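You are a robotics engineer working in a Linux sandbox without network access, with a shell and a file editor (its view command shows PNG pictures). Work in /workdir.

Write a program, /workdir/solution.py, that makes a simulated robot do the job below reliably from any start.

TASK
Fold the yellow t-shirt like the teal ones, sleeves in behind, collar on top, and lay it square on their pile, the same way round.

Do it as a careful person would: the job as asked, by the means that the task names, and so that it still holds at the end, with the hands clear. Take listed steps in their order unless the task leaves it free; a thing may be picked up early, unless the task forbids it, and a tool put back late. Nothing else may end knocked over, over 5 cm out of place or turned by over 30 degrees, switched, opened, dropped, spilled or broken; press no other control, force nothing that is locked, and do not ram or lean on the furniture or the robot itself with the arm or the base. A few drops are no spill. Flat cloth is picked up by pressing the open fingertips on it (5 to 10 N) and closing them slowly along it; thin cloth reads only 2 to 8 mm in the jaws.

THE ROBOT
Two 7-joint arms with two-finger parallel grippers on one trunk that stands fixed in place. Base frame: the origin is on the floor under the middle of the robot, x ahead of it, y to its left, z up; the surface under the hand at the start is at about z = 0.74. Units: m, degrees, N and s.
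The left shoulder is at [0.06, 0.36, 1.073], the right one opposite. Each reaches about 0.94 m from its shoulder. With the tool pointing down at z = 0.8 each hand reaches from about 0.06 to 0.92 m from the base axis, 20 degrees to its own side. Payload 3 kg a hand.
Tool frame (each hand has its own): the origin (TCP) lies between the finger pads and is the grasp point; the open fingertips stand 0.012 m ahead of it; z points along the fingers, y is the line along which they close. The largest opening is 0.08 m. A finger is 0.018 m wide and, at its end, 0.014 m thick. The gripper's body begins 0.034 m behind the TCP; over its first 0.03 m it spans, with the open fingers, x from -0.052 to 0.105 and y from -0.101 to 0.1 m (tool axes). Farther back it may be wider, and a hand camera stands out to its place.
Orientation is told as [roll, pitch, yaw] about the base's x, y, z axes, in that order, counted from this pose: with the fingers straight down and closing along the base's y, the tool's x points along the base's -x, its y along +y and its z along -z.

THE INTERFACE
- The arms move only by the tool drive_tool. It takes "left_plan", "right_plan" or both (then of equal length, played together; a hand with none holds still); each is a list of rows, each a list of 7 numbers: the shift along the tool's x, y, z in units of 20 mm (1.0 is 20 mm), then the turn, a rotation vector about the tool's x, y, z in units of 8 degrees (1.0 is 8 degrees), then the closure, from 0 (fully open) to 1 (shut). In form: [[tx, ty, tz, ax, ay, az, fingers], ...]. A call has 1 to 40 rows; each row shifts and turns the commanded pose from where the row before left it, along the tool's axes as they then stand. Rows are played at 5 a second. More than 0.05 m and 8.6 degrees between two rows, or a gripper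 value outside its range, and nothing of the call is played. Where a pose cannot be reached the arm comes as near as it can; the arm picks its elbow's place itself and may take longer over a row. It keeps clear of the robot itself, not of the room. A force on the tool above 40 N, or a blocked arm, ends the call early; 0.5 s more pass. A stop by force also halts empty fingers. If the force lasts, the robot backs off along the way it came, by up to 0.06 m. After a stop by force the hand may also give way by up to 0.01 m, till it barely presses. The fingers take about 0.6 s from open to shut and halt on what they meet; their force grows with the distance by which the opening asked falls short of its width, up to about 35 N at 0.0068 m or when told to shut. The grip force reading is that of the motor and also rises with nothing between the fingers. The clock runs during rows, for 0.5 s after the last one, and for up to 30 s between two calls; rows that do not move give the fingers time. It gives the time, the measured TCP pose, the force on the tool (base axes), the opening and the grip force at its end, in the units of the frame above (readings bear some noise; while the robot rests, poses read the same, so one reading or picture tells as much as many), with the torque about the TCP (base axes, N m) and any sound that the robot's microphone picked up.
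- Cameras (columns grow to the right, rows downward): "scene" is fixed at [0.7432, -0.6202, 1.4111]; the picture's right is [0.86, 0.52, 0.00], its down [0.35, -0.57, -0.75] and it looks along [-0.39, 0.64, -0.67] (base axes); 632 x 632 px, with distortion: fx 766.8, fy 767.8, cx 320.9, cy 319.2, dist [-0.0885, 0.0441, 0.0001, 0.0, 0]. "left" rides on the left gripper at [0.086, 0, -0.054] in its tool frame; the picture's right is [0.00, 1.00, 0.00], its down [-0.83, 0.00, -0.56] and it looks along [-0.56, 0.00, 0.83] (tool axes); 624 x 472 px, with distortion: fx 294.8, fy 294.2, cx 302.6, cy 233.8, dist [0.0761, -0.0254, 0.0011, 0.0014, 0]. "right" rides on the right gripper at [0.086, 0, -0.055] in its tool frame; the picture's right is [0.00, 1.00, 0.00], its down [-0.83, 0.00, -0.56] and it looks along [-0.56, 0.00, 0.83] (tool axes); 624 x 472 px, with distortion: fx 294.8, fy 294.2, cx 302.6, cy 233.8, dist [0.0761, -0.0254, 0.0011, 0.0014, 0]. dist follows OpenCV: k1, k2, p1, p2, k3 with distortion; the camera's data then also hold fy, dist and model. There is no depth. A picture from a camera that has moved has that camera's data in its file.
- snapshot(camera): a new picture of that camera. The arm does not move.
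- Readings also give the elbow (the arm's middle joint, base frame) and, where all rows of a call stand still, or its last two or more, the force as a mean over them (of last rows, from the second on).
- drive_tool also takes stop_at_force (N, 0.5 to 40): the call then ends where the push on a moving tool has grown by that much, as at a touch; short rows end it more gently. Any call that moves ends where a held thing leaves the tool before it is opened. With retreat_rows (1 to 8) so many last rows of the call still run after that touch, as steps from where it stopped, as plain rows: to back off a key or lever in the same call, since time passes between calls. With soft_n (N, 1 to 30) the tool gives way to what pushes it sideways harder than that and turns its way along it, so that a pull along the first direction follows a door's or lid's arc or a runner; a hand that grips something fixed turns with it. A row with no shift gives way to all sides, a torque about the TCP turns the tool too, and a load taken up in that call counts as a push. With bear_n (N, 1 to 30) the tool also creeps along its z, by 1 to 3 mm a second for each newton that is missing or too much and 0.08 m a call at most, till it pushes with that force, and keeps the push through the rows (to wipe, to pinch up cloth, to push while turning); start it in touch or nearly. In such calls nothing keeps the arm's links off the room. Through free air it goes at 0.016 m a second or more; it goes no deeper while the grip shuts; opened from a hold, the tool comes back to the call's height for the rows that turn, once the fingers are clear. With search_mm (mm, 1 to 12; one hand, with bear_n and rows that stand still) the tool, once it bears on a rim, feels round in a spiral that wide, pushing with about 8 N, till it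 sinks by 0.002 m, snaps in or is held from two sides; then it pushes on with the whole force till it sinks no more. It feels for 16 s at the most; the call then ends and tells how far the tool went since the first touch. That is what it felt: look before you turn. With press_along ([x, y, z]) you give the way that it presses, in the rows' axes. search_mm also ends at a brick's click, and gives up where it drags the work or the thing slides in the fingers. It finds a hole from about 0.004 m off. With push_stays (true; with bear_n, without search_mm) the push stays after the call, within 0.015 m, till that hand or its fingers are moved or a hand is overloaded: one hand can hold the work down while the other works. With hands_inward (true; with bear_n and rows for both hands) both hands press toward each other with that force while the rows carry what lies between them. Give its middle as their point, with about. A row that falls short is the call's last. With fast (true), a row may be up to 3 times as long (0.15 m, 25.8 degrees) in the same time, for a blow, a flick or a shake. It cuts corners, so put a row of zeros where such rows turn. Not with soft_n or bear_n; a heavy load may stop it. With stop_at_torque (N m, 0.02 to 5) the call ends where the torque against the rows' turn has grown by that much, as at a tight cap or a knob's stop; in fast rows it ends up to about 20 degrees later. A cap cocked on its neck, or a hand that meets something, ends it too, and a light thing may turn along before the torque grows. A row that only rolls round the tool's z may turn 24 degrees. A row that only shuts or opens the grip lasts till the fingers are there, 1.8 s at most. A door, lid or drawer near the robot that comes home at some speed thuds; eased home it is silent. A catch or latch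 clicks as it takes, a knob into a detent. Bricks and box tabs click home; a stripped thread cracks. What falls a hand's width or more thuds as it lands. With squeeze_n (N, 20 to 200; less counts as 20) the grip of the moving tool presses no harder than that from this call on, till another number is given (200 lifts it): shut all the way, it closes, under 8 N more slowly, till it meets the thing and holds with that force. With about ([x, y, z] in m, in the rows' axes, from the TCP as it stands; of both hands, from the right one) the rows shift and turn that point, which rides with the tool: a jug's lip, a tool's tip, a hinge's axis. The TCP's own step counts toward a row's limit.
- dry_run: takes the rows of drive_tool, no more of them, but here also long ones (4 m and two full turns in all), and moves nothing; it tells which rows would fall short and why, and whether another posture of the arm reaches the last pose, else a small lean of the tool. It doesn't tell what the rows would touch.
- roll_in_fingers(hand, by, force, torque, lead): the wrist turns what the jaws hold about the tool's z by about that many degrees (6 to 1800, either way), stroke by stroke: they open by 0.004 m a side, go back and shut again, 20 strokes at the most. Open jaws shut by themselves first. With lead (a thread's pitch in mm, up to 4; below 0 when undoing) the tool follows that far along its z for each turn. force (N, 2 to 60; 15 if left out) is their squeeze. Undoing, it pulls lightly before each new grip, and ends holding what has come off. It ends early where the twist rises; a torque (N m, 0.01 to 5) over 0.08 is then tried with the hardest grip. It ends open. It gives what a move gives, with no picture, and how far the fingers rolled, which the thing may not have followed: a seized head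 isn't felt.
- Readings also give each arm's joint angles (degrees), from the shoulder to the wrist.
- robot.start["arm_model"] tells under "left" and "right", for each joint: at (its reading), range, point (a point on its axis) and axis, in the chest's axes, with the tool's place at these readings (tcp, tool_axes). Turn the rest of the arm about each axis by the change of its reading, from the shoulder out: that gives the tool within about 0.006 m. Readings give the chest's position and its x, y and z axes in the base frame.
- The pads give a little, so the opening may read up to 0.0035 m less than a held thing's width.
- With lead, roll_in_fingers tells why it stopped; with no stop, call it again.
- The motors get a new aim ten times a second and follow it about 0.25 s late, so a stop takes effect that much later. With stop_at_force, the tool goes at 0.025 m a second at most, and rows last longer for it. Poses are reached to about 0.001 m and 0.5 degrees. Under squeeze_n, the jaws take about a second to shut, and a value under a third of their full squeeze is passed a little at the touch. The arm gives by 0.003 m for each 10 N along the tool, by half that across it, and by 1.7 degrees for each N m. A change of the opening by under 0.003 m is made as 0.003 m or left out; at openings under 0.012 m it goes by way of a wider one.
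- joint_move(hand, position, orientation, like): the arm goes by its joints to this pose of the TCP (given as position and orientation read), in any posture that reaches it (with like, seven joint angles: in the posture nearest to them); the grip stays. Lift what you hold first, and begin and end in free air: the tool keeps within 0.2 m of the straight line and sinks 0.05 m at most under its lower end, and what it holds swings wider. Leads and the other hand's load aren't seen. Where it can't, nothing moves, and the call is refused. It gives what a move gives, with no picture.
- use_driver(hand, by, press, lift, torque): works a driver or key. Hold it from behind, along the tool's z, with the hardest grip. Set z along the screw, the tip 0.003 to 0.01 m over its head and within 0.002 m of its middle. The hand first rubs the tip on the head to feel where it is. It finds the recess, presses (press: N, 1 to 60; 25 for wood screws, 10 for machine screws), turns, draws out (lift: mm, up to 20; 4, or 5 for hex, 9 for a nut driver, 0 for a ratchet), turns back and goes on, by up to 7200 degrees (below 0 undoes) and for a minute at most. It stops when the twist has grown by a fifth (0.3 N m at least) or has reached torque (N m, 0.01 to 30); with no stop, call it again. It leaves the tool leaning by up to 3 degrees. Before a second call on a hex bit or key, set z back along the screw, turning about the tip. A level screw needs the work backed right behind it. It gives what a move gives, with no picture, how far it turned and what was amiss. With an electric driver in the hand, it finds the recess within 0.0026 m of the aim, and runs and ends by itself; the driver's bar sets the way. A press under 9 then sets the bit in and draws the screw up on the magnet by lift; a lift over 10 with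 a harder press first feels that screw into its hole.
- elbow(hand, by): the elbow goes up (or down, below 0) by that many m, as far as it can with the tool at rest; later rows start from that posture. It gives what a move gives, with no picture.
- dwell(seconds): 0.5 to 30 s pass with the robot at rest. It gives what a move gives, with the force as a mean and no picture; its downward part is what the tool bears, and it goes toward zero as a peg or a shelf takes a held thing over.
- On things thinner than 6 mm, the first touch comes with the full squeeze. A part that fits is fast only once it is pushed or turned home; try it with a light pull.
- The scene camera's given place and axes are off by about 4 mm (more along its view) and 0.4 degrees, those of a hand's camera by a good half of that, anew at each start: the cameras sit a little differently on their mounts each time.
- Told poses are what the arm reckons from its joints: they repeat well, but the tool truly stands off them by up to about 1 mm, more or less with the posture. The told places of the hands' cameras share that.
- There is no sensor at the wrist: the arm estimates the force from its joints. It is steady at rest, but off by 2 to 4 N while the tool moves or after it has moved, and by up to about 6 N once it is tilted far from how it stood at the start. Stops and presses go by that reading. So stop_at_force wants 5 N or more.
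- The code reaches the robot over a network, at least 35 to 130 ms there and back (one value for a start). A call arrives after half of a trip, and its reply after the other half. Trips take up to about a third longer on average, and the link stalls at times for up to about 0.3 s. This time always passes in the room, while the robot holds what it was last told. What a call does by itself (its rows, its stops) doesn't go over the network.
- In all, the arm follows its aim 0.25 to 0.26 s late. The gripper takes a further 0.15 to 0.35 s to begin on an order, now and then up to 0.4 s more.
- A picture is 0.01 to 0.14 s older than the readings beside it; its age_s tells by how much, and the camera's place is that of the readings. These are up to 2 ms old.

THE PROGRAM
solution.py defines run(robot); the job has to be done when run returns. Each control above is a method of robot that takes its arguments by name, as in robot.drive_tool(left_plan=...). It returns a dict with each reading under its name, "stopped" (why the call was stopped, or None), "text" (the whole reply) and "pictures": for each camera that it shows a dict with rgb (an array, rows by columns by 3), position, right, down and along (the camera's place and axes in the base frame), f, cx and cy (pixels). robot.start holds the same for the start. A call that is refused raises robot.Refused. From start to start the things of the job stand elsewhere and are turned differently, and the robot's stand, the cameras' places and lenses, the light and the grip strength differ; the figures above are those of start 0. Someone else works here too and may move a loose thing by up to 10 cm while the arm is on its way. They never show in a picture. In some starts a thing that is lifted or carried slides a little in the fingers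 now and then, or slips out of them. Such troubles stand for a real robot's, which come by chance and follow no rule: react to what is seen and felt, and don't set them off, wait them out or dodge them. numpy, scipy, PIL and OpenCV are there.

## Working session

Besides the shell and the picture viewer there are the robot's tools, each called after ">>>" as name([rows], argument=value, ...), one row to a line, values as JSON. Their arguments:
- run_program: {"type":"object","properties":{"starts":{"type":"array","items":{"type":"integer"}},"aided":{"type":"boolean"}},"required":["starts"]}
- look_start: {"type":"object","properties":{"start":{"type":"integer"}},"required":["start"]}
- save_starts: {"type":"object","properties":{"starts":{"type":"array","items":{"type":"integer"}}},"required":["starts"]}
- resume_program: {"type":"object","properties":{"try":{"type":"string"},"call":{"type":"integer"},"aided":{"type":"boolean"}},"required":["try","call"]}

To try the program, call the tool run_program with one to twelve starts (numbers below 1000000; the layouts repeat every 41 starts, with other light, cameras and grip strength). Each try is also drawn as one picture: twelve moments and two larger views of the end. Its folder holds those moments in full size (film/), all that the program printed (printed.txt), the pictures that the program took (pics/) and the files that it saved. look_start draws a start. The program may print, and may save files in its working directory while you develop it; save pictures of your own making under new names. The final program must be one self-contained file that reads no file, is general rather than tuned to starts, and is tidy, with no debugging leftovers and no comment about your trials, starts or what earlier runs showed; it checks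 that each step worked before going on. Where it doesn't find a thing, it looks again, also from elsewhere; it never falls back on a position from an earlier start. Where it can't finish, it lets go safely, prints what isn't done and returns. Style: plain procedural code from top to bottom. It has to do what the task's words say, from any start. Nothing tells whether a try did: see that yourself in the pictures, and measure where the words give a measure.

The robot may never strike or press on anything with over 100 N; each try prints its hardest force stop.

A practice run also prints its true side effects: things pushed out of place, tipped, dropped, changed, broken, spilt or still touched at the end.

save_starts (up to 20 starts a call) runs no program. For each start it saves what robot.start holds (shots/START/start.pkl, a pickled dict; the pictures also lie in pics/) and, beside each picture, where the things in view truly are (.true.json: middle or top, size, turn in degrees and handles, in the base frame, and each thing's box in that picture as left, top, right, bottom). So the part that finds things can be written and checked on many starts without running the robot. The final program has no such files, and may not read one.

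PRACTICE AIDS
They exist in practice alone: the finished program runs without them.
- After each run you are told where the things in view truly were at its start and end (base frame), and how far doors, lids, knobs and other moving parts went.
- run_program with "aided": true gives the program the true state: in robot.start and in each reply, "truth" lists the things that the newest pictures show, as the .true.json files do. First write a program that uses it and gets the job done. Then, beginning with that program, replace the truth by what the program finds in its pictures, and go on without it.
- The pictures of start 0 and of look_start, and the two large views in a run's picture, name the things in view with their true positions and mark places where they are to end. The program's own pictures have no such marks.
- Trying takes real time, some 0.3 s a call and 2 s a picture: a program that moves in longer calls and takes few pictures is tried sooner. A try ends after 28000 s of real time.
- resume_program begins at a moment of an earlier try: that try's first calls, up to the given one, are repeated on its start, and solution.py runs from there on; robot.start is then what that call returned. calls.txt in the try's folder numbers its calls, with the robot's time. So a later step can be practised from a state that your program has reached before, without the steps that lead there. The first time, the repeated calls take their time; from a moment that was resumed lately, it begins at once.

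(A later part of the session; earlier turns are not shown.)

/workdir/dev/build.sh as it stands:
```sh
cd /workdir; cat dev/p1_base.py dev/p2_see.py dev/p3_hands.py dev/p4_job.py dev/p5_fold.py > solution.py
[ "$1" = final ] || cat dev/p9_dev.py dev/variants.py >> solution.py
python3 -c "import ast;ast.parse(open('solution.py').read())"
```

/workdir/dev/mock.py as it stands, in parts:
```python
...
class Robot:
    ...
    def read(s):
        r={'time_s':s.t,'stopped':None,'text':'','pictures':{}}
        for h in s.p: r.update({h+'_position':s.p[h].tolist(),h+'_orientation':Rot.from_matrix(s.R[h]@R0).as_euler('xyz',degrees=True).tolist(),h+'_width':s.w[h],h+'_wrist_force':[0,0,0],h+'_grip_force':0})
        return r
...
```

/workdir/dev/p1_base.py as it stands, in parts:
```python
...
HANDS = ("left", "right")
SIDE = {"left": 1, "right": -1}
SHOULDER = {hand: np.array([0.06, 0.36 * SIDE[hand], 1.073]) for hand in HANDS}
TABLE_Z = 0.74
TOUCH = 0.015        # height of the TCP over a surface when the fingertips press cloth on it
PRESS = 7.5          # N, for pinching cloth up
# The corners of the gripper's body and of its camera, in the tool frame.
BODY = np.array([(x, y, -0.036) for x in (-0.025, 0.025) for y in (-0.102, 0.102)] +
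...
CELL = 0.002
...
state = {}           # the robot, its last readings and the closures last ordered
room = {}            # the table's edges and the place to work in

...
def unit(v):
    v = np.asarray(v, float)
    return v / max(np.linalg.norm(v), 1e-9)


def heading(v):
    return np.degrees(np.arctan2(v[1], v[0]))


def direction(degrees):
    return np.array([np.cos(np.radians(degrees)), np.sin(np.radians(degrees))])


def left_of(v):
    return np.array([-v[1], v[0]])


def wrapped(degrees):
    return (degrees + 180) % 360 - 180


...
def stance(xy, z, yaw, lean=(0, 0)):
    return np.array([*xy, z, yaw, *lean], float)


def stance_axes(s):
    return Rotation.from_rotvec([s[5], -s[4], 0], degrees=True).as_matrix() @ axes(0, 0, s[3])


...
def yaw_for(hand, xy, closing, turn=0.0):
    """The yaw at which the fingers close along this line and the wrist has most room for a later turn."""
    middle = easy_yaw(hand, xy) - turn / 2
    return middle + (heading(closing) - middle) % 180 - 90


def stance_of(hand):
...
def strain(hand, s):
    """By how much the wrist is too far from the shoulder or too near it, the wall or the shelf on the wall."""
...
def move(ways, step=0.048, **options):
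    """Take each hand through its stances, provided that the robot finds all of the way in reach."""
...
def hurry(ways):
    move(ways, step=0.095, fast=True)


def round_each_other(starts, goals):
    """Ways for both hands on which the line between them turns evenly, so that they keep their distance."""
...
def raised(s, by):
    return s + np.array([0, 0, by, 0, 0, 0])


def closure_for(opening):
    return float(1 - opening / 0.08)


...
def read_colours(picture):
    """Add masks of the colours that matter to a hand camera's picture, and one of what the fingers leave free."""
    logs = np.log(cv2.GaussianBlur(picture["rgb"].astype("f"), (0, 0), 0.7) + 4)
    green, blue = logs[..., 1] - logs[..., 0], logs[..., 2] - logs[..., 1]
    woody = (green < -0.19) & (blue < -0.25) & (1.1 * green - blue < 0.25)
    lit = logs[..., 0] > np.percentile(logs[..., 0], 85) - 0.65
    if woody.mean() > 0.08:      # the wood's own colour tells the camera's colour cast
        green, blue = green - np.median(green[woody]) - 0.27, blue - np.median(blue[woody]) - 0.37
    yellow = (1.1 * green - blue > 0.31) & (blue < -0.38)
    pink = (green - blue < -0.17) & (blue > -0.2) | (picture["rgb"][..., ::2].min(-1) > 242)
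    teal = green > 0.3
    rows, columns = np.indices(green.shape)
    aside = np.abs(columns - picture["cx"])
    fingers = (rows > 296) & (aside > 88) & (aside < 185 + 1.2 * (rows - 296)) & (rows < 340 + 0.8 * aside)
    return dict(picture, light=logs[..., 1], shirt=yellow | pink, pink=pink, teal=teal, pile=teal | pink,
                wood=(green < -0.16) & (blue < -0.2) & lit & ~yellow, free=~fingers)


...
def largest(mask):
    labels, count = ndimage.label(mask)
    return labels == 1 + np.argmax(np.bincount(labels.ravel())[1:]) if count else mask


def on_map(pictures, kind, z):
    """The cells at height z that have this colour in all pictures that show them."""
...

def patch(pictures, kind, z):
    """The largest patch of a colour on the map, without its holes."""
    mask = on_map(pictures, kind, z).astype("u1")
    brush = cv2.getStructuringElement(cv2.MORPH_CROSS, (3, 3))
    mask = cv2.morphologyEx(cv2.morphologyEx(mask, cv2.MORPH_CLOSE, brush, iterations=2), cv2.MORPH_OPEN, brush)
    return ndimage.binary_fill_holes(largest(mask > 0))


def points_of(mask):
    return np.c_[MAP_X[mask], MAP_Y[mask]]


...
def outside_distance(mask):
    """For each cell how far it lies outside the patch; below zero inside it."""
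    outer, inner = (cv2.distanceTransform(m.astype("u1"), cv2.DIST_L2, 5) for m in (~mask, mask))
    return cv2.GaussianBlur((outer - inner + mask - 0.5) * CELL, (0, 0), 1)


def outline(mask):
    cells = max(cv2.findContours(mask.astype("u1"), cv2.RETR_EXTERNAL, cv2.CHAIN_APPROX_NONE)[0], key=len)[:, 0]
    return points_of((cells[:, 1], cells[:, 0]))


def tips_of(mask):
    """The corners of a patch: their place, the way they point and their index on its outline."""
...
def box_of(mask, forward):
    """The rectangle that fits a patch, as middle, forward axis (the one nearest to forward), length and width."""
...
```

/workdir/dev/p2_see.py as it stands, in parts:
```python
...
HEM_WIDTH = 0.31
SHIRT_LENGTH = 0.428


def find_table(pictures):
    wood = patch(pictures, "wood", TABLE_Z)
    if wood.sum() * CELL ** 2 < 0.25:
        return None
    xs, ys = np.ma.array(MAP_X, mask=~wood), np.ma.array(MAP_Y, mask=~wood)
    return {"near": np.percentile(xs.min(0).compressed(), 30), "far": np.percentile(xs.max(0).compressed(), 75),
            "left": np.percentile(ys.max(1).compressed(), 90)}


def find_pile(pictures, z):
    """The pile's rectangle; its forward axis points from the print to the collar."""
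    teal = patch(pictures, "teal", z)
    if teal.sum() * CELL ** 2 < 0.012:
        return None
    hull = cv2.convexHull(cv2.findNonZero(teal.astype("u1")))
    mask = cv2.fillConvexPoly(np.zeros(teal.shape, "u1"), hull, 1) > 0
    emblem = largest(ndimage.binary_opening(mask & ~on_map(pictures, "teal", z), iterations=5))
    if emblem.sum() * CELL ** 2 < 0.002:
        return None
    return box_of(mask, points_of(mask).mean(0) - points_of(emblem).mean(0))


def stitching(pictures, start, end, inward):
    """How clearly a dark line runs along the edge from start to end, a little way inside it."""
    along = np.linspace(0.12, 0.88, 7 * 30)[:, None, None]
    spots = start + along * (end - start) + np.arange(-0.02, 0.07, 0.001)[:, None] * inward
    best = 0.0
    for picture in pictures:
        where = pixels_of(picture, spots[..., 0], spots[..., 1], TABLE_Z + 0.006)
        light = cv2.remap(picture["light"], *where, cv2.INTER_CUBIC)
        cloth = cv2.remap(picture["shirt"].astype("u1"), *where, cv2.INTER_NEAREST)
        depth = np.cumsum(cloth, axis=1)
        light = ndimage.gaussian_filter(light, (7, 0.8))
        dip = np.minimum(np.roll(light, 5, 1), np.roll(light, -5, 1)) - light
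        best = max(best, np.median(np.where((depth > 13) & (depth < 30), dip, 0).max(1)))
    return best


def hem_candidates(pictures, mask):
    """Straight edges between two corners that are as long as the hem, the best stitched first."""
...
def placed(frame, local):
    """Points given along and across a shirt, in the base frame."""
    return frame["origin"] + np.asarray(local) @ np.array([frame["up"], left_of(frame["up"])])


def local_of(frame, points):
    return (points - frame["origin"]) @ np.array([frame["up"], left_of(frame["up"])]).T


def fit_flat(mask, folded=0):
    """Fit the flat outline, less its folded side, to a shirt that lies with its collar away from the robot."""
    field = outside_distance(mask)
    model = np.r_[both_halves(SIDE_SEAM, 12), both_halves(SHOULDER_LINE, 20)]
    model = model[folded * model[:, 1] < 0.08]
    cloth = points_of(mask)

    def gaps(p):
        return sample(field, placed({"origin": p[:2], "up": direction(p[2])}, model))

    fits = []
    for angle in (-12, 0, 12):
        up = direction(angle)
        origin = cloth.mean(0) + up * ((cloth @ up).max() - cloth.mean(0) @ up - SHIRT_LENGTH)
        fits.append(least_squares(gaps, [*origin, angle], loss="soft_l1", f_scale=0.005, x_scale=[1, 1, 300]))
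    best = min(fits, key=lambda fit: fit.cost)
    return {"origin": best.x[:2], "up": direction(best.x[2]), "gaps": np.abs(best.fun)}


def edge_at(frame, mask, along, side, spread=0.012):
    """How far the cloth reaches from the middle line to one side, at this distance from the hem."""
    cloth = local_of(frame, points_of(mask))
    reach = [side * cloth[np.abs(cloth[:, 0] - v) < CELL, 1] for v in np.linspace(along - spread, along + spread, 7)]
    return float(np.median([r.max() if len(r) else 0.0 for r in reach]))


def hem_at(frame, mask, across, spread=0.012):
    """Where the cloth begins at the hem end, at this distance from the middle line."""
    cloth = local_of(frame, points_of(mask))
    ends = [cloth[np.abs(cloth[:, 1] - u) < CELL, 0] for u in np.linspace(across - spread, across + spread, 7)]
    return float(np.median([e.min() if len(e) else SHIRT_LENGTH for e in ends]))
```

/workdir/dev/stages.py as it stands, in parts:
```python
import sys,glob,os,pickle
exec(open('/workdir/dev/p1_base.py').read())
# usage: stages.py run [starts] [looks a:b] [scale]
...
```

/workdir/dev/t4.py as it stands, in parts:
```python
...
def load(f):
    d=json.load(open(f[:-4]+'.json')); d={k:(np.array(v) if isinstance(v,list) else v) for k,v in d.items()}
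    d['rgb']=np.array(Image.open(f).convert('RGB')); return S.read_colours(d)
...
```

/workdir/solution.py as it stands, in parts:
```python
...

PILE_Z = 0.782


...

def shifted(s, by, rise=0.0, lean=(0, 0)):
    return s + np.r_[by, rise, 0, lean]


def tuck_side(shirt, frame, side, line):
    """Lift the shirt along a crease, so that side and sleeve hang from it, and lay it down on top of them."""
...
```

View /workdir/dev/o2.png

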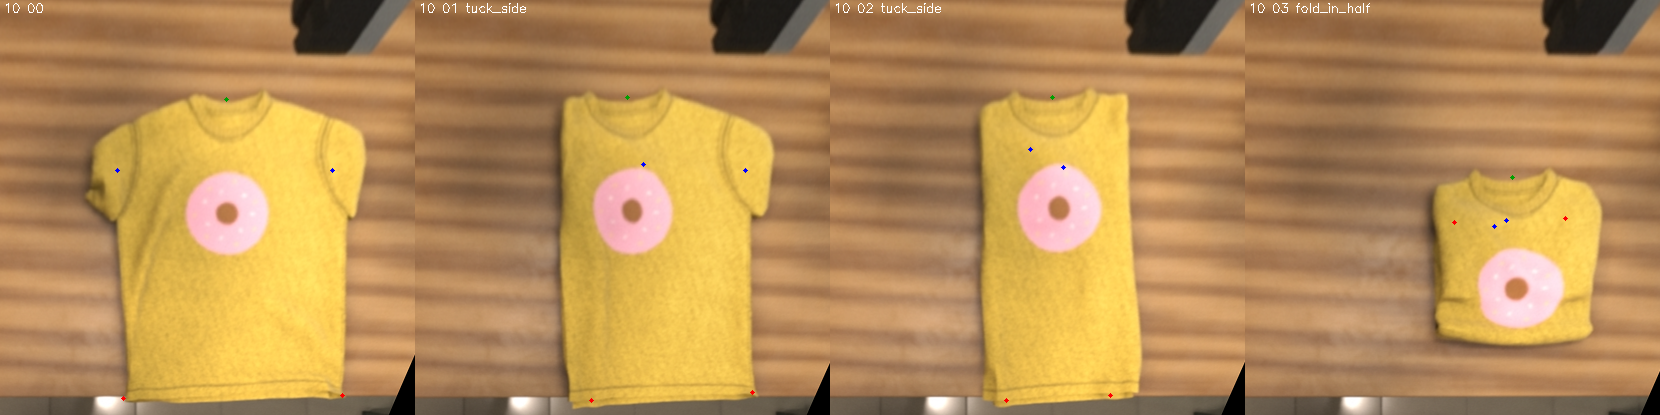

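View /workdir/dev/o.png

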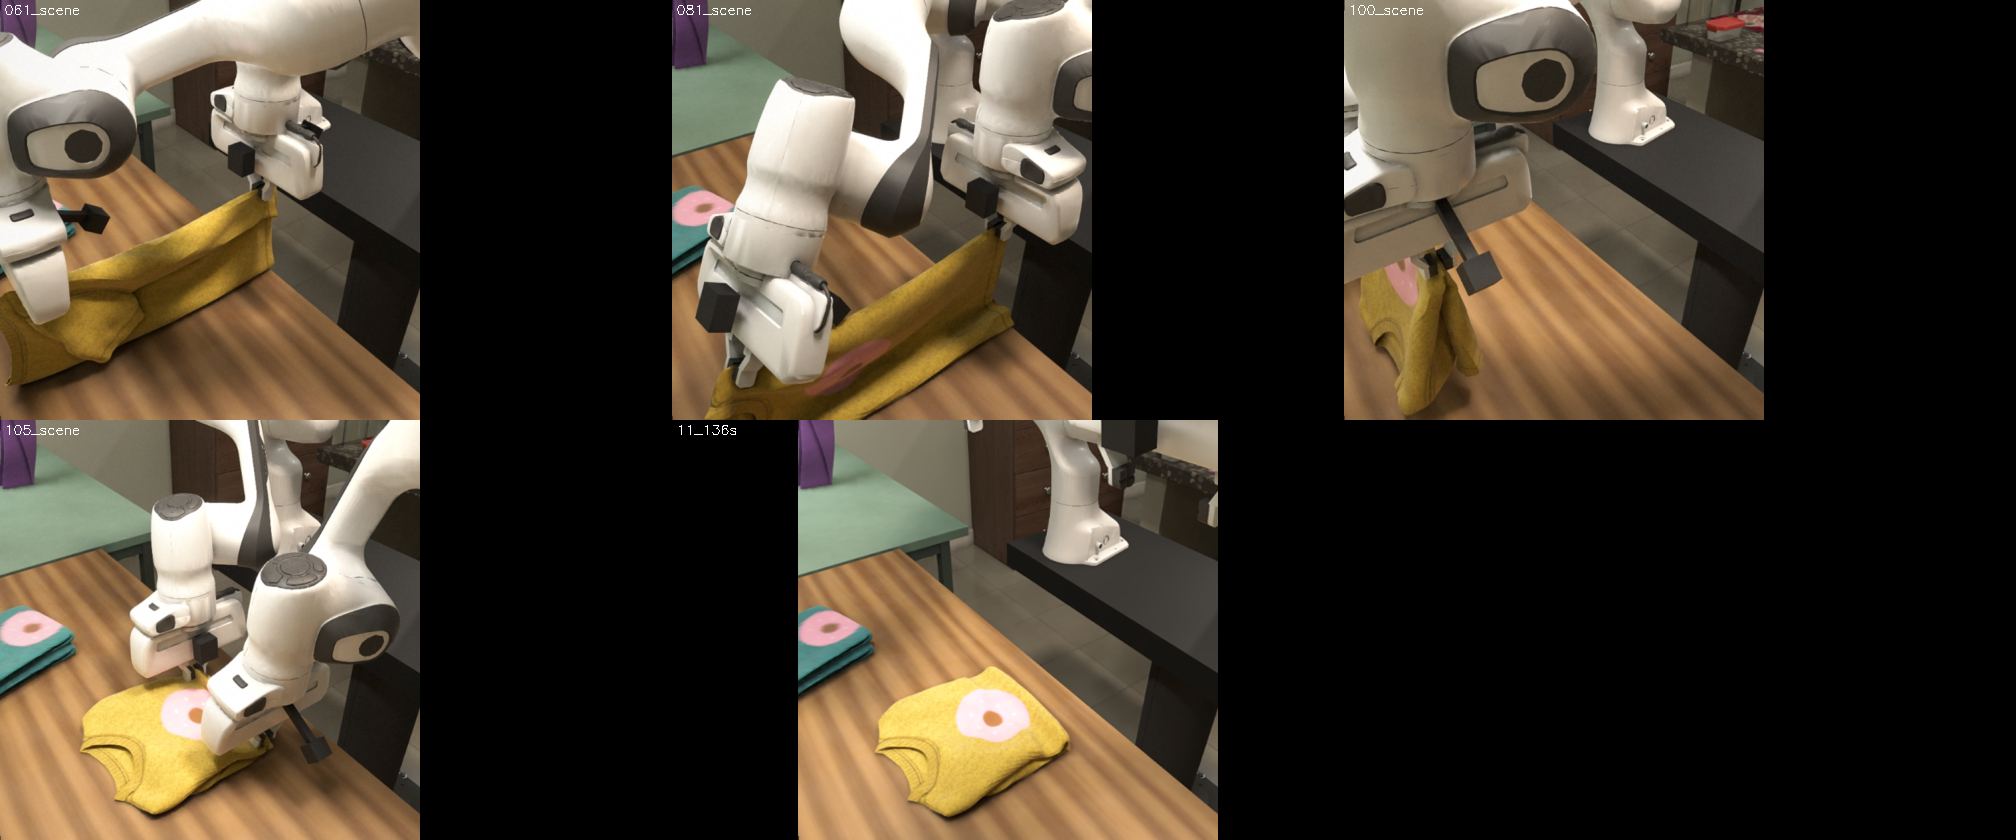

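```bash
cd /workdir && cp -r dev /tmp/dev_backup_015 && python3 - <<'E'
p=open('dev/p1_base.py').read()
p=p.replace('''TOUCH = 0.015 ''','''PILE_Z = 0.782
TOUCH = 0.015 ''').replace("teal=teal, pile=teal | pink,","teal=teal,").replace("# the table's edges and the place to work in","# the table's edges, the pile and the place to work in")
p=p.replace('''def closure_for(opening)''','''def shifted(s, by, rise=0.0, lean=(0, 0)):
    return s + np.r_[by, rise, 0, lean]


def closure_for(opening)''')
open('dev/p1_base.py','w').write(p)
p=open('dev/p2_see.py').read()
a=p.index('def find_pile'); b=p.index('def stitching')
p=p[:a]+'''def area_of(mask):
    return mask.sum() * CELL ** 2


def find_pile(pictures):
    """The bare pile's rectangle; its forward axis points from the print to the collar."""
    teal = patch(pictures, "teal", PILE_Z - 0.01)
    if area_of(teal) < 0.012:
        return None
    hull = cv2.convexHull(cv2.findNonZero(teal.astype("u1")))
    mask = cv2.fillConvexPoly(np.zeros(teal.shape, "u1"), hull, 1) > 0
    emblem = largest(ndimage.binary_opening(mask & ~on_map(pictures, "teal", PILE_Z - 0.01), iterations=5))
    if area_of(emblem) < 0.002:
        return None
    return box_of(mask, points_of(mask).mean(0) - points_of(emblem).mean(0))


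def find_loaded_pile(pictures):
    """The pile's rectangle, told by the folded shirt that covers it."""
    packet = patch(pictures, "shirt", PACKET_Z)
    if area_of(packet) < 0.02:
        return None
    box = box_of(packet, room["pile"]["up"])
    return dict(room["pile"], middle=box["middle"], up=box["up"])


def find_print(pictures, shirt, z):
    """The middle of the print on the shirt's chest, if most of it shows."""
    emblem = patch(pictures, "pink", z, shirt)
    return points_of(emblem).mean(0) if area_of(emblem) > 0.007 else None


'''+p[b:]
p=p.replace("if wood.sum() * CELL ** 2 < 0.25","if area_of(wood) < 0.25").replace('SHIRT_LENGTH = 0.428\n','SHIRT_LENGTH = 0.428\nPRINT_AT = np.array([0.262, 0.0])\nPACKET_Z = PILE_Z + 0.016      # the height of the folded shirt\'s rim on the pile\n')
p=p.replace('''def fit_flat(''','''def frame_of(box):
    return {"origin": box["middle"], "up": box["up"]}


def corners_of(box):
    """Far left, far right, near right and near left."""
    return placed(frame_of(box), np.array([(1, 1), (1, -1), (-1, -1), (-1, 1)]) * [box["length"], box["width"]] / 2)


def beyond(box, points):
    """How far points lie outside a rectangle; below zero inside it."""
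    return (np.abs(local_of(frame_of(box), points)) - [box["length"] / 2, box["width"] / 2]).max(-1)


def fit_flat(''')
open('dev/p2_see.py','w').write(p)
p=open('dev/p1_base.py').read()
p=p.replace('''def patch(pictures, kind, z):''','''def patch(pictures, kind, z, within=True):''').replace('''mask = on_map(pictures, kind, z).astype("u1")''','''mask = (on_map(pictures, kind, z) & within).astype("u1")''')
open('dev/p1_base.py','w').write(p)
E
cat > dev/p3_hands.py <<'E'


# ---------------------------------------------------------------- looking

def pictures_from(goals):
    """Both hands open, go up to these stances and take a picture each."""
    state["closure"] = {hand: 0.0 for hand in HANDS}
    starts = {hand: raised(stance_of(hand), max(0.0, 0.9 - stance_of(hand)[2])) for hand in HANDS}
    ways = round_each_other(starts, goals)
    hurry({hand: [starts[hand]] + ways[hand] for hand in HANDS})
    return [snapshot(hand) for hand in HANDS]


def survey():
    """Find the table's edges and the pile."""
    for x, y in ((0.38, 0.0), (0.45, -0.15), (0.35, 0.2)):
        pictures = pictures_from({"left": stance((x - 0.02, y + 0.15), 1.15, 0, (-15, 0)),
                                  "right": stance((x + 0.02, y - 0.42), 1.15, 0)})
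        table, pile = find_table(pictures), find_pile(pictures)
        if table and pile:
            room.update(table, pile=pile)
            return
    raise RuntimeError("the table with the pile is not in sight")


def look():
    """Look down at the shirt; gives the pictures and the shirt's patch."""
    for y in (room["middle"], -0.3, 0.3):
        pictures = pictures_from({hand: stance((room["near"] + 0.13, y + 0.17 * SIDE[hand]), 1.17, 0, (-8, 0))
                                  for hand in HANDS})
        shirt = patch(pictures, "shirt", TABLE_Z + 0.006)
        if area_of(shirt) > 0.01:
            return pictures, shirt
    raise RuntimeError("the yellow t-shirt is not in sight")


def view_pile(height=1.02):
    """A picture from over the place where the pile is expected."""
    pile, shoulder = room["pile"], SHOULDER["right"][:2]
    out = pile["middle"] + 0.065 * pile["up"] - shoulder
    spot = shoulder + unit(out) * min(np.linalg.norm(out), 0.7)
    goals = {"left": parked("left"), "right": stance(spot, height, heading(pile["up"]), -18 * pile["up"])}
    state["closure"] = {hand: 0.0 for hand in HANDS}
    hurry({hand: [raised(stance_of(hand), max(0.0, 0.92 - stance_of(hand)[2])), goals[hand]] for hand in HANDS})
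    return [snapshot("right")]


def look_at_pile(find):
    """Measure the pile from straight above it, following it if it is not where it was expected."""
    for _ in range(4):
        expected = room["pile"]["middle"]
        pile = find(view_pile()) or find(view_pile(1.14))
        if pile is None:
            survey()
            continue
        room["pile"] = pile
        if np.linalg.norm(pile["middle"] - expected) < 0.035:
            return pile
    raise RuntimeError("the pile cannot be measured")


# ---------------------------------------------------------------- handling cloth

def parked(hand):
    return stance((0.38, 0.5 * SIDE[hand]), 1.12, 0)


def other_hand(hand):
    return HANDS[hand == "left"]


def touching(hand, xy, yaw, lean=0, thickness=0.0):
    """The stance in which both fingertips touch the cloth, leant across their closing line if the arm needs it."""
    leans = sorted(range(-39, 19, 3), key=lambda other: abs(other - lean))
    stances = [stance(xy, TABLE_Z + thickness + TOUCH, yaw, other * direction(yaw)) for other in leans]
    best = min(stances, key=lambda s: strain(hand, s) + strain(hand, raised(s, 0.03)))
    if strain(hand, best) > 0.008:
        raise RuntimeError("the cloth lies out of the %s hand's reach" % hand)
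    return best


def holds(hand, thickness=0.0007):
    return state["closure"][hand] == 1 and thickness < state["reading"][hand + "_width"] < 0.025


def check_hold(hands, thickness=0.0007):
    for hand in hands:
        if not holds(hand, thickness):
            raise RuntimeError("the %s hand has not got the cloth" % hand)


def pinch(goals, opening, inward=None, feel_from=0.0):
    """Press the open fingertips on the cloth and close them; the finger on the inward side, if any, stays put."""
    for hand in goals:
        state["closure"][hand] = closure_for(opening)
    above = {hand: raised(s, 0.08 + feel_from) for hand, s in goals.items()}
    if len(goals) == 2:
        ways = round_each_other({hand: stance_of(hand) for hand in HANDS}, above)
    else:
        ways = {hand: [s] for hand, s in above.items()}
    hurry({hand: ways[hand] + [raised(s, -0.05), raised(s, -0.074)] for hand, s in above.items()})
    if feel_from:
        move({hand: [s] for hand, s in goals.items()}, stop_at_force=6)
    closures = np.linspace(closure_for(opening), 1, int(opening / 0.0049) + 1).tolist()
    plans = {}
    for hand, s in goals.items():
        travel = np.sign(stance_axes(s)[:2, 1] @ inward[hand]) * opening / 2 if inward else 0.0
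        creep = float(travel / 0.02 / (len(closures) - 1))
        plans[hand] = ([[0, 0, 0, 0, 0, 0, closures[0]]] * 6 +
                       [[0, creep + 0.03 * (-1) ** k, 0, 0, 0, 0, closure] for k, closure in enumerate(closures[1:])] +
                       [[0, 0, 0, 0, 0, 0, 1.0]] * 3)
    drive(plans, bear_n=PRESS)
    check_hold(goals)


def carry(ways, **options):
    move(ways, **options)
    check_hold(ways)


def let_go(hands, opening=0.035):
    closure = closure_for(opening)
    drive({hand: [[0, 0, 0, 0, 0, 0, closure], [0, 0, -1, 0, 0, 0, closure], [0, 0, -1.5, 0, 0, 0, closure]]
           for hand in hands})
E
cat > dev/p4_job.py <<'E'


# ---------------------------------------------------------------- spreading the shirt out

def lay_in_line(hand):
    """Hang the shirt from this hand and trail it to the right, so that its lowest corner comes to lie leftmost."""
    x, yaw = room["front"] + 0.1, -90 * SIDE[hand]
    end = max(min(room["middle"], room["left"] - 0.3) - 0.21, corners_of(room["pile"])[:, 1].max() + 0.09)
    begin = min(end + 0.43, room["left"] - 0.06)
    lifted = raised(stance_of(hand), max(0.0, 0.95 - stance_of(hand)[2]))
    carry({hand: [lifted] + [stance((x, y), z, yaw)
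                             for y, z in ((begin, 1.27), (begin, 1.19), (end + 0.06, 0.85), (end, 0.79))]})
    let_go([hand])


def draw_out(shirt):
    """Take the shirt by its leftmost free tip, or by its middle if it has none, and lay it in a line."""
    spots = [(tip["at"] - 0.02 * tip["out"], tip["out"]) for tip in tips_of(shirt)]
    free = [(at, out) for at, out in spots if beyond(room["pile"], at) > 0.05 and at[1] < room["left"] - 0.02 and
            room["near"] + 0.02 < at[0] < min(room["far"] - 0.125, 0.8)]
    spot, out = max(free, key=lambda s: s[0][1], default=(points_of(shirt).mean(0), np.array([0, 1])))
    reach = {hand: np.linalg.norm(spot - SHOULDER[hand][:2]) for hand in HANDS}
    hand = "left" if reach["left"] < max(0.76, reach["right"]) else "right"
    under = PILE_Z - TABLE_Z if beyond(room["pile"], spot) < 0.035 else 0.0
    hurry({other_hand(hand): [parked(other_hand(hand))]})
    pinch({hand: touching(hand, spot, yaw_for(hand, spot, left_of(out)), thickness=under + 0.005)}, 0.045,
          feel_from=0.025)
    lay_in_line(hand)


def set_down():
    """After a mishap: free both hands without letting the shirt fall. Tells whether it now lies in a line."""
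    aloft = [hand for hand in HANDS if holds(hand) and stance_of(hand)[2] > PILE_Z + 0.04][:1]
    free = [hand for hand in HANDS if hand not in aloft]
    drive({hand: [[0, 0, -0.4, 0, 0, 0, state["closure"][hand]]] for hand in free})
    let_go(free, 0.055)
    for hand in aloft:
        away = shifted(stance_of(free[0]), (0, 0.1 * SIDE[free[0]]), 0.03)
        hurry({free[0]: [away, parked(free[0])]})
        lay_in_line(hand)
    return bool(aloft)


def pair(x, y, half, z, yaws):
    return {hand: stance((x, y + half * SIDE[hand]), z, yaws[hand]) for hand in HANDS}


def through(pairs):
    return {hand: [p[hand] for p in pairs] for hand in HANDS}


def hang_up(x, y, z, yaws, widest):
    """Lift what both hands hold and draw it just taut; gives half the distance between the hands."""
    starts = {hand: raised(stance_of(hand), 0.06) for hand in HANDS}
    half = min(np.linalg.norm((starts["left"] - starts["right"])[:2]) / 2 - 0.005, widest - 0.01)
    ways = round_each_other(starts, pair(x, y, half, z, yaws))
    carry({hand: [starts[hand]] + ways[hand] for hand in HANDS})
    carry(through([pair(x, y, widest, z, yaws)]), stop_at_force=5)
    return np.linalg.norm((stance_of("left") - stance_of("right"))[:2]) / 2 - 0.004


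def farthest_tips(shirt):
    """The two tips that lie farthest apart, if the shirt is drawn out between them."""
    tips = tips_of(shirt)
    pairs = [(np.linalg.norm(a["at"] - b["at"]), a, b) for a in tips for b in tips if a["at"][1] > b["at"][1]]
    distance, *ends = max(pairs, key=lambda p: p[0], default=(0,))
    return dict(zip(HANDS, ends)) if distance > 0.3 else None


def stretch(tips):
    """Hold the shirt taut between two tips and lay it down, trailing it toward the robot."""
    goals, yaws = {}, {}
    for hand, tip in tips.items():
        spot = tip["at"] - 0.02 * tip["out"]
        turn = wrapped(90 * SIDE[hand] - heading(tip["out"]))
        goals[hand] = touching(hand, spot, yaw_for(hand, spot, left_of(tip["out"]), turn), thickness=0.002)
        yaws[hand] = goals[hand][3] + turn
    pinch(goals, 0.04)
    x, y = room["front"] + 0.03, min(room["middle"], room["left"] - 0.28)
    half = hang_up(x + 0.2, y, 1.1, yaws, 0.22)
    carry(through([pair(x + out, y, half, z, yaws) for out, z in ((0.32, 1.09), (0.3, 1.03), (0.05, 0.8), (0, 0.77))]))
    let_go(HANDS)


def lay_by_hem(hem):
    """Hold the shirt up by the corners of its hem and lay it down with the collar away from the robot."""
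    corners = dict(zip(HANDS, sorted((end["at"] for end in hem["ends"]), key=lambda at: -at[1])))
    along = unit(corners["left"] - corners["right"])
    turn = 90 - heading(along)
    turns_over = left_of(along) @ hem["inward"] > 0
    goals, inward, hanging, lying = {}, {}, {}, {}
    for hand in HANDS:
        inward[hand] = unit(hem["inward"] - SIDE[hand] * along)
        spot, extra = corners[hand] + 0.016 * inward[hand], -90 * SIDE[hand] * turns_over
        goals[hand] = touching(hand, spot, yaw_for(hand, spot, inward[hand], turn + extra))
        hanging[hand] = goals[hand][3] + turn + extra / 2
        lying[hand] = goals[hand][3] + turn + extra
    pinch(goals, 0.03, inward)
    x, y = room["front"], room["middle"]
    half = hang_up(x + 0.22, y, 1.2, hanging, 0.144)
    out = min(0.48, room["far"] - 0.08 - x, 0.06 + np.sqrt(0.9 ** 2 - (0.36 + y - half) ** 2) - x)
    carry(through([pair(x + out, y, half, 1.2, hanging), pair(x + out - 0.01, y, half, 1.14, hanging),
                   pair(x + 0.05, y, half, 0.8, lying), pair(x, y, half, 0.767, lying)]))
    let_go(HANDS)
E
cat > dev/p5_fold.py <<'E'


# ---------------------------------------------------------------- folding

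def tuck_side(shirt, frame, side, line):
    """Lift the shirt along a crease, so that side and sleeve hang from it, and lay it down on top of them."""
    far_hand, near_hand = HANDS[::side]
    out, yaw = side * left_of(frame["up"]), heading(frame["up"])
    low = placed(frame, (hem_at(frame, shirt, side * line) + 0.02, side * line))
    low += frame["up"] * max(0.0, room["near"] + 0.018 - low[0])
    high = placed(frame, (0.385, side * line))
    reach = np.linalg.norm(high - SHOULDER[far_hand][:2])
    high -= frame["up"] * max(0.0, reach - 0.865)
    goals = {far_hand: touching(far_hand, high, yaw - 180 * side * (reach > 0.82)),
             near_hand: touching(near_hand, low, yaw)}
    pinch(goals, 0.045)
    check_hold(HANDS, TWO_LAYERS)
    way = [(0.03, 0.04, 0), (0.12, 0.15, 0), (0.15, 0.15, 0), (0.15, 0.15, 0), (0.15, 0.15, 0),
           (0.09, 0.12, 0), (0.015, 0.045, 8), (0.0, 0.012, 12)]
    carry({hand: [shifted(goals[hand], -out * inward, rise, -out * lean) for inward, rise, lean in way]
           for hand in HANDS}, step=0.03)
    let_go(HANDS)
    move({near_hand: [shifted(stance_of(near_hand), -0.12 * out, 0.03)]})


def edge_fault(frame, shirt, side, half):
    """How far a folded edge strays from where it should run."""
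    return max(abs(edge_at(frame, shirt, along, side) - half) for along in np.linspace(0.04, 0.37, 8))


def flat_frame(shirt, emblem, folded, half):
    """The shirt's frame, if it lies flat and face up, with this side (or none) folded under."""
    if emblem is None:
        return None
    frame = fit_flat(shirt, folded)
    faults = [frame["gaps"].mean() / 0.007, frame["gaps"].max() / 0.026,
              np.abs(local_of(frame, emblem) - PRINT_AT).max() / 0.013,
              max(abs(hem_at(frame, shirt, across)) for across in (-0.07, 0, 0.07)) / 0.03,
              edge_fault(frame, shirt, folded, half) / 0.016 if folded else 0]
    log("flat", folded, np.array(faults), local_of(frame, emblem))
    return frame if max(faults) < 1 else None


def strip_frame(shirt, emblem, half):
    """The shirt's frame, if it lies face up with both sides folded under."""
    if emblem is None:
        return None
    strip = box_of(shirt, (1, 0))
    frame = {"origin": strip["middle"] + strip["up"] * (strip["length"] / 2 - SHIRT_LENGTH), "up": strip["up"]}
    faults = [abs(strip["length"] - SHIRT_LENGTH) / 0.04, np.abs(local_of(frame, emblem) - PRINT_AT).max() / 0.018,
              edge_fault(frame, shirt, 1, half) / 0.014, edge_fault(frame, shirt, -1, half) / 0.014]
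    log("strip", np.array(faults), strip["width"])
    return frame if max(faults) < 1 else None


def make_strip(last):
    """Work the shirt, by what each look shows, until it is a strip as wide as the pile; gives patch and frame."""
    half, hem_lays, mishaps = room["pile"]["width"] / 2 + 0.002, 0, 0
    for _ in range(24):
        pictures, shirt = look()
        emblem = find_print(pictures, shirt, TABLE_Z + 0.008)
        strip = strip_frame(shirt, emblem, half)
        if strip:
            return shirt, strip
        flat, half_done = (flat_frame(shirt, emblem, folded, half) for folded in (0, 1))
        hems = [hem for hem in hem_candidates(pictures, shirt) if hem["stitch"] > 0.045]
        on_its_face = emblem is None and area_of(shirt) > 0.115
        tips = farthest_tips(shirt)
        log("area", area_of(shirt), emblem, [h["stitch"] for h in hems])
        try:
            if mishaps >= 3:
                draw_out(shirt)
                last, hem_lays = "line", 0
            elif half_done or flat:
                tuck_side(shirt, half_done or flat, -1 if half_done else 1, half - 0.008)
                last = "tuck"
            elif hems and last != "line" and hem_lays < 3 and not on_its_face:
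                lay_by_hem(hems[0])
                last, hem_lays = "hem", hem_lays + 1
            elif tips and last == "line":
                stretch(tips)
                last = "stretch"
            else:
                draw_out(shirt)
                last, hem_lays = "line", 0
            mishaps = 0
        except RuntimeError as trouble:
            log("trouble", trouble)
            last, mishaps = ("line", 0) if set_down() else (last, mishaps + 1)
    raise RuntimeError("the shirt would not lie flat with its sleeves folded in")


def fold_onto_pile(shirt, frame, pile):
    """Lift the strip at both ends of its cross crease, so that it doubles, and trail it onto the pile."""
    length, opening = pile["length"] + 0.008, 0.055
    along = SHIRT_LENGTH - length
    goals = {}
    for hand in HANDS:
        across = SIDE[hand] * (edge_at(frame, shirt, along, SIDE[hand]) - 0.016)
        goals[hand] = touching(hand, placed(frame, (along, across)), heading(frame["up"]) - 90 * SIDE[hand], 6, 0.003)
    pinch(goals, opening)
    check_hold(HANDS, FOUR_LAYERS)
    half = np.linalg.norm((goals["left"] - goals["right"])[:2]) / 2
    hang, up = length - opening / 2, pile["up"]
    end = pile["middle"] + up * (length / 2 - hang)

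    def over_pile(out, height):
        return {hand: stance(end + up * out + SIDE[hand] * half * left_of(up), PILE_Z + TOUCH + height,
                             heading(up) - 90 * SIDE[hand], -6 * SIDE[hand] * left_of(up)) for hand in HANDS}

    lifted = {hand: raised(stance_of(hand), hang + 0.08) for hand in HANDS}
    carry(through([lifted, over_pile(hang + 0.03, hang + 0.03)]), step=0.03)
    peek()
    carry(through([over_pile(hang + 0.03, hang - 0.015), over_pile(hang - 0.04, hang - 0.04), over_pile(0.025, 0.04),
                   over_pile(0, 0.012)]), step=0.025)
    let_go(HANDS, 0.05)


def lies_neatly(pile):
    """Whether the folded shirt covers the pile edge to edge, with its print on top and in the middle."""
    pictures = view_pile()
    packet = patch(pictures, "shirt", PACKET_Z)
    emblem = find_print(pictures, packet, PACKET_Z + 0.01)
    if emblem is None:
        return False
    box = box_of(packet, pile["up"])
    bare = ndimage.binary_opening(on_map(pictures, "teal", PILE_Z), iterations=2)
    faults = [abs(box["length"] - pile["length"] - 0.007) / 0.02, abs(box["width"] - pile["width"] - 0.006) / 0.02,
              np.abs(local_of(frame_of(pile), corners_of(box)) - local_of(frame_of(pile), corners_of(pile))).max() / 0.025,
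              beyond(box, outline(packet)).max() / 0.015, abs(local_of(frame_of(box), emblem)[1]) / 0.02,
              outside_distance(packet)[bare].max(initial=0) / 0.045]
    log("packet", np.array(faults), box, local_of(frame_of(pile), box["middle"]), heading(box["up"]) - heading(pile["up"]))
    keep("packet", pictures, pile)
    return max(faults) < 1


# ---------------------------------------------------------------- sliding the pile

def push_stances(pile, shift, lean):
    """Where the right hand begins and ends a push, with its open fingertips at the foot of the pile's side."""
    sides = [(pile["up"] * sign, pile["length"]) for sign in (1, -1)]
    sides += [(left_of(pile["up"]) * sign, pile["width"]) for sign in (1, -1)]
    way, size = max(sides, key=lambda side: side[0] @ shift)
    ahead = way @ shift
    shift = way * ahead + left_of(way) * np.clip(left_of(way) @ shift, -0.2 * ahead, 0.2 * ahead)
    touch = pile["middle"] - way * (size / 2 + 0.015)
    at = stance(touch, TABLE_Z + 0.016 + 0.0001 * lean, yaw_for("right", touch + shift / 2, left_of(way)), lean * way)
    return shifted(at, -0.03 * way), shifted(at, shift), shift


def push_pile(shift, lean):
    """Slide the pile by about this much; the hand leans back so that its body stays off what lies on top."""
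    begin, end, shift = push_stances(room["pile"], shift, lean)
    hurry({"right": [raised(begin, 0.15), raised(begin, 0.07)]})
    move({"right": [begin]}, stop_at_force=9)
    if stance_of("right")[2] < begin[2] + 0.004:
        move({"right": [end]}, step=0.018)
        move({"right": [shifted(end, -0.03 * unit(shift), 0.003), shifted(end, -0.035 * unit(shift), 0.1)]})
        room["pile"] = dict(room["pile"], middle=room["pile"]["middle"] + shift)


def slide_pile(stops, find, lean):
    for stop in stops:
        for _ in range(4):
            if np.linalg.norm(stop - room["pile"]["middle"]) < 0.02:
                break
            push_pile(stop - room["pile"]["middle"], lean)
            look_at_pile(find)
        if np.linalg.norm(stop - room["pile"]["middle"]) > 0.035:
            raise RuntimeError("the pile would not slide")


def way_into_reach(pile, limit):
    """The pile's place and the stops on its shortest way to where both hands can work over it, right of limit."""
    def cost(shifts):
        moved, faults = pile, []
        for shift in shifts:
            pushes = push_stances(moved, shift, 0)[:2]
            moved = dict(moved, middle=moved["middle"] + shift)
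            pushes += push_stances(moved, -shift, LOADED_LEAN)[:2]
            faults += [3 * strain("right", s) for s in pushes] + [room["near"] + 0.015 - corners_of(moved)[:, 0].min()]
        corners = corners_of(moved)
        far_left, near_left = np.linalg.norm(corners[[0, 3]] - SHOULDER["left"][:2], axis=1)
        faults += [far_left - 0.87, near_left - 0.78, 0.3 - np.linalg.norm(corners[2] - SHOULDER["right"][:2]),
                   corners[:, 0].max() + 0.115 - room["far"], 0.1 * (corners[:, 1].max() + 0.14),
                   3 * (corners[:, 1].max() - limit)]
        return sum(0.1 + np.linalg.norm(shift) for shift in shifts) + 30 * np.maximum(faults, 0).sum()

    backs = [[]] + [[-pile["up"] * by] for by in np.arange(0.04, 0.23, 0.03)]
    asides = [[]] + [[left_of(pile["up"]) * by] for by in np.arange(0.04, 0.5, 0.02)]
    shifts = min((order for back in backs for aside in asides for order in (back + aside, aside + back)), key=cost)
    return list(np.cumsum([pile["middle"]] + shifts, axis=0))


# ---------------------------------------------------------------- the job

def choose_workplace():
    """Keep the flat shirt clear of the pile, and the strip clear of where the pile will be slid to."""
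    pile = look_at_pile(find_pile)
    edge = corners_of(pile)[:, 1].max()
    nearer = way_into_reach(pile, 0.0)[-1][1] - pile["middle"][1]
    room["middle"] = max(0.0, edge + 0.27, edge + nearer + 0.135)
    room["front"] = max(room["near"] + 0.035, 0.34)


def fold_and_stack(way_back):
    """Fold the shirt onto the pile; way_back is kept up to date with the stops that lead the pile home."""
    last = None
    for _ in range(4):
        if not way_back:
            choose_workplace()
            make_strip(last)
            stops = way_into_reach(look_at_pile(find_pile), room["middle"] - 0.125)
            way_back += stops[-2::-1]
            slide_pile(stops[1:], find_pile, 0)
        pile = room["pile"]
        pictures, shirt = look()
        frame = strip_frame(shirt, find_print(pictures, shirt, TABLE_Z + 0.008), pile["width"] / 2 + 0.002)
        try:
            if frame:
                fold_onto_pile(shirt, frame, pile)
                if lies_neatly(pile) or V["accept"]:
                    return
            draw_out(look()[1])
        except RuntimeError as trouble:
            log("trouble", trouble)
            if not set_down():
                continue
        look_at_pile(find_pile)
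        slide_pile(way_back, find_pile, 0)
        way_back.clear()
        last = "line"
    raise RuntimeError("the shirt does not lie neatly on the pile")


def run(robot):
    state.update(robot=robot, reading=robot.start, closure={hand: 0.0 for hand in HANDS})
    room.update(far=0.83)
    way_back = []
    try:
        survey()
        fold_and_stack(way_back)
        slide_pile(way_back, find_loaded_pile, LOADED_LEAN)
        lies_neatly(room["pile"])
        hurry({"right": [parked("right")]})
        peek()
    except (RuntimeError, robot.Refused) as trouble:
        print("Not done:", trouble)
        set_down()
E
python3 - <<'E'
p=open('/workdir/dev/p1_base.py').read()
p=p.replace('''# The corners of the gripper''','''TWO_LAYERS = 0.0027  # the least that the jaws read on so many layers of cloth
FOUR_LAYERS = 0.0045
LOADED_LEAN = 20     # degrees, for pushing the pile with the shirt on it
# The corners of the gripper''')
open('/workdir/dev/p1_base.py','w').write(p)
E
cat > dev/p9_dev.py <<'E'


# ================= development only
import os, pickle, time
np.set_printoptions(precision=3, suppress=True, linewidth=250, legacy="1.25")
START = int(os.getcwd().split("start")[-1].split("_")[0]) if "start" in os.getcwd() else 0
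V = dict(limit=260, accept=True)
def log(*a):
    if "reading" not in state: return
    with open("log.txt", "a") as f:
        print("%.1f" % state["reading"]["time_s"], *[round(float(x), 4) if isinstance(x, (float, np.floating)) else x for x in a], file=f)
_drive, _look, _snapshot = drive, look, snapshot
def drive(plans, **options):
    if state["reading"]["time_s"] > V["limit"] or os.path.exists("stop"):
        raise KeyboardInterrupt
    try:
        _drive(plans, **options)
    finally:
        r = state["reading"]
        log("   ", len(next(iter(plans.values()))), *options, *["%s %s %s w%.1f F%s" % (h[0], np.round(r[h + "_position"], 3), np.round(stance_of(h)[3:]), 1000 * r[h + "_width"], np.round(r[h + "_wrist_force"])) for h in plans], r["stopped"] or "")
def snapshot(hand):
    r = state["robot"].snapshot(camera=hand)
    state["truth"] = r.get("truth")
    return read_colours(r["pictures"][hand])
def slim(pictures):
    return [{k: v for k, v in p.items() if k == "rgb" or np.ndim(v) < 2} for p in pictures]
def keep(name, pictures, what):
    n = state[name] = state.get(name, -1) + 1
    pickle.dump((slim(pictures), state["truth"], dict(room), what), open("%s%02d.pkl" % (name, n), "wb"))
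def look():
    pictures, shirt = _look()
    n = state["looks"] = state.get("looks", -1) + 1
    tee = [t for t in state["truth"] or [] if t["name"][0] == "y"]
    pickle.dump((slim(pictures), tee[0] if tee else None, dict(room), state.get("did", "")), open("l%02d.pkl" % n, "wb"))
    log("LOOK", n, tee and (tee[0]["top_z"], tee[0]["lies_open"]))
    return pictures, shirt
def peek():
    for c in ("scene", "left", "right"):
        state["robot"].snapshot(camera=c)
def _named(f):
    def g(*a, **k):
        log("==", f.__name__); state["did"] = f.__name__
        return f(*a, **k)
    return g
for _n in "draw_out stretch lay_by_hem tuck_side fold_onto_pile push_pile set_down".split():
    globals()[_n] = _named(globals()[_n])
_run = run
def run(robot):
    try:
        _run(robot)
    except KeyboardInterrupt:
        print("LIMIT")
    log("END", V)
E
: > dev/variants.py; sh dev/build.sh
cat > dev/t3.py <<'E'
import json,glob,pickle,time
exec(open('solution.py').read())
out=[]
for s in range(40):
    th=sum([json.load(open(f))['things'] for f in glob.glob(f'shots/{s}/pics/*.true.json')],[])
    t=[t for t in th if t['name'].startswith('fold')]
    if not t: continue
    t=max(t,key=lambda t:t['centre'][2]); c=np.array(t['centre'][:2]); up=direction(t['yaw']+90)
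    st=pickle.load(open(f'shots/{s}/start.pkl','rb'))
    tb=find_table([read_colours(st['pictures'][h]) for h in HANDS]); room.update(tb); room['near']=tb['far']-.585
    t0=time.time(); p=dict(middle=c,up=up,length=.214,width=.177); w=way_into_reach(p,0.)
    e=corners_of(p)[:,1].max(); q=corners_of(dict(p,middle=w[-1]))
    print('%2d near %.2f left %.2f hd %3.0f'%(s,room['near'],room['left'],t['yaw']+90),*np.round(w,2),'mid %.2f'%max(0,e+.27,e+w[-1][1]-c[1]+.135),np.linalg.norm(q[[0,3]]-SHOULDER['left'][:2],axis=1).round(2))
print(time.time()-t0)
E
python3 dev/t3.py; grep -E "bear_n" runs/013_start10/log.txt | cut -c1-170
```

```text
 0 near 0.34 left 0.32 hd  27 [ 0.7 -0.6] [ 0.57 -0.35] mid 0.00 [0.81 0.78]
 1 near 0.45 left 0.52 hd   1 [ 0.68 -0.34] [ 0.65 -0.34] [ 0.64 -0.26] mid 0.02 [0.87 0.71]
 2 near 0.24 left 0.37 hd  -9 [ 0.59 -0.58] [ 0.49 -0.57] [ 0.53 -0.35] mid 0.00 [0.87 0.71]
 3 near 0.25 left 0.42 hd  -8 [ 0.55 -0.55] [ 0.58 -0.29] mid 0.00 [0.86 0.7 ]
 4 near 0.40 left 0.47 hd   9 [ 0.62 -0.37] [ 0.61 -0.31] mid 0.00 [0.86 0.74]
 5 near 0.25 left 0.32 hd  -2 [ 0.45 -0.63] [ 0.46 -0.43] mid 0.00 [0.87 0.76]
 6 near 0.34 left 0.47 hd  22 [ 0.54 -0.44] [ 0.51 -0.38] mid 0.00 [0.81 0.77]
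 7 near 0.35 left 0.47 hd  29 [ 0.66 -0.52] [ 0.57 -0.35] mid 0.00 [0.8  0.77]
 8 near 0.35 left 0.42 hd  21 [ 0.6  -0.42] [ 0.58 -0.35] mid 0.00 [0.83 0.76]
 9 near 0.35 left 0.31 hd  10 [ 0.56 -0.65] [ 0.52 -0.39] mid 0.00 [0.85 0.76]
10 near 0.39 left 0.57 hd  16 [ 0.74 -0.31] [ 0.71 -0.21] mid 0.07 [0.87 0.74]
11 near 0.34 left 0.52 hd -20 [ 0.53 -0.41] [ 0.59 -0.26] mid 0.00 [0.87 0.68]
12 near 0.45 left 0.32 hd  18 [ 0.67 -0.52] [ 0.61 -0.33] mid 0.00 [0.85 0.77]
13 near 0.29 left 0.57 hd  23 [ 0.54 -0.4 ] [ 0.53 -0.37] mid 0.00 [0.8  0.76]
14 near 0.35 left 0.42 hd  -8 [ 0.65 -0.42] [ 0.55 -0.41] [ 0.57 -0.31] mid 0.00 [0.86 0.7 ]
15 near 0.39 left 0.48 hd  33 [ 0.62 -0.48] [ 0.54 -0.35] mid 0.00 [0.78 0.77]
16 near 0.30 left 0.52 hd  11 [ 0.57 -0.34] mid 0.03 [0.85 0.75]
17 near 0.29 left 0.37 hd  17 [ 0.65 -0.57] [ 0.58 -0.35] mid 0.00 [0.84 0.76]
18 near 0.24 left 0.47 hd -13 [ 0.55 -0.44] [ 0.58 -0.28] mid 0.00 [0.87 0.69]
19 near 0.34 left 0.31 hd -27 [ 0.55 -0.66] [ 0.67 -0.41] [ 0.5  -0.32] mid 0.00 [0.87 0.68]
20 near 0.29 left 0.37 hd  -3 [ 0.57 -0.56] [ 0.59 -0.3 ] mid 0.00 [0.86 0.71]
21 near 0.39 left 0.42 hd  14 [ 0.65 -0.48] [ 0.61 -0.35] mid 0.00 [0.87 0.78]
22 near 0.34 left 0.47 hd -22 [ 0.68 -0.45] [ 0.53 -0.39] [ 0.59 -0.24] mid 0.01 [0.87 0.67]
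23 near 0.35 left 0.32 hd  21 [ 0.53 -0.55] [ 0.47 -0.4 ] mid 0.00 [0.8  0.77]
24 near 0.24 left 0.46 hd -15 [ 0.49 -0.39] [ 0.5  -0.35] mid 0.00 [0.87 0.7 ]
26 near 0.25 left 0.32 hd  34 [ 0.44 -0.52] mid 0.00 [0.85 0.9 ]
27 near 0.46 left 0.52 hd -21 [ 0.72 -0.35] [ 0.6 -0.3] [ 0.66 -0.16] mid 0.10 [0.87 0.66]
28 near 0.40 left 0.32 hd -26 [ 0.58 -0.57] [ 0.7  -0.34] [ 0.56 -0.27] mid 0.00 [0.87 0.67]
29 near 0.35 left 0.52 hd -20 [ 0.69 -0.36] [ 0.51 -0.3 ] mid 0.03 [0.85 0.66]
30 near 0.44 left 0.52 hd  15 [ 0.65 -0.31] mid 0.08 [0.87 0.77]
31 near 0.34 left 0.47 hd -31 [ 0.69 -0.36] [ 0.53 -0.26] mid 0.04 [0.85 0.64]
32 near 0.34 left 0.47 hd  22 [ 0.6  -0.51] [ 0.55 -0.38] mid 0.00 [0.83 0.78]
33 near 0.24 left 0.37 hd   2 [ 0.58 -0.58] [ 0.58 -0.34] mid 0.00 [0.87 0.74]
34 near 0.44 left 0.47 hd  19 [ 0.67 -0.46] [ 0.63 -0.33] mid 0.00 [0.86 0.77]
35 near 0.35 left 0.42 hd   5 [ 0.52 -0.42] [ 0.52 -0.38] mid 0.00 [0.85 0.74]
36 near 0.35 left 0.42 hd  -1 [ 0.51 -0.5 ] [ 0.51 -0.38] mid 0.00 [0.86 0.74]
37 near 0.35 left 0.52 hd -27 [ 0.53 -0.36] [ 0.56 -0.31] [ 0.53 -0.29] mid 0.03 [0.87 0.67]
38 near 0.29 left 0.47 hd  22 [ 0.62 -0.35] [ 0.6  -0.31] mid 0.05 [0.82 0.75]
39 near 0.44 left 0.52 hd  12 [ 0.8  -0.44] [ 0.74 -0.15] mid 0.10 [0.86 0.71]
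0.21946477890014648
79.2     17 bear_n l [0.778 0.173 0.755] [ 1. -0. -0.] w5.6 F[-1. -0.  7.] r [0.418 0.17  0.755] [1. 1. 0.] w5.2 F[-0. -0.  7.] 
102.9     17 bear_n r [0.79  0.005 0.756] [ 2. 12.  1.] w3.6 F[-0.  1.  7.] l [ 0.416 -0.007  0.755] [ 2.  0. -0.] w4.8 F[ 1. -1.  7.] 
124.8     19 bear_n l [0.592 0.172 0.757] [-88.   1.  -6.] w6.6 F[-2. -1.  8.] r [ 0.592 -0.002  0.757] [92. -0.  6.] w7.2 F[-1. -0.  8.] 
```

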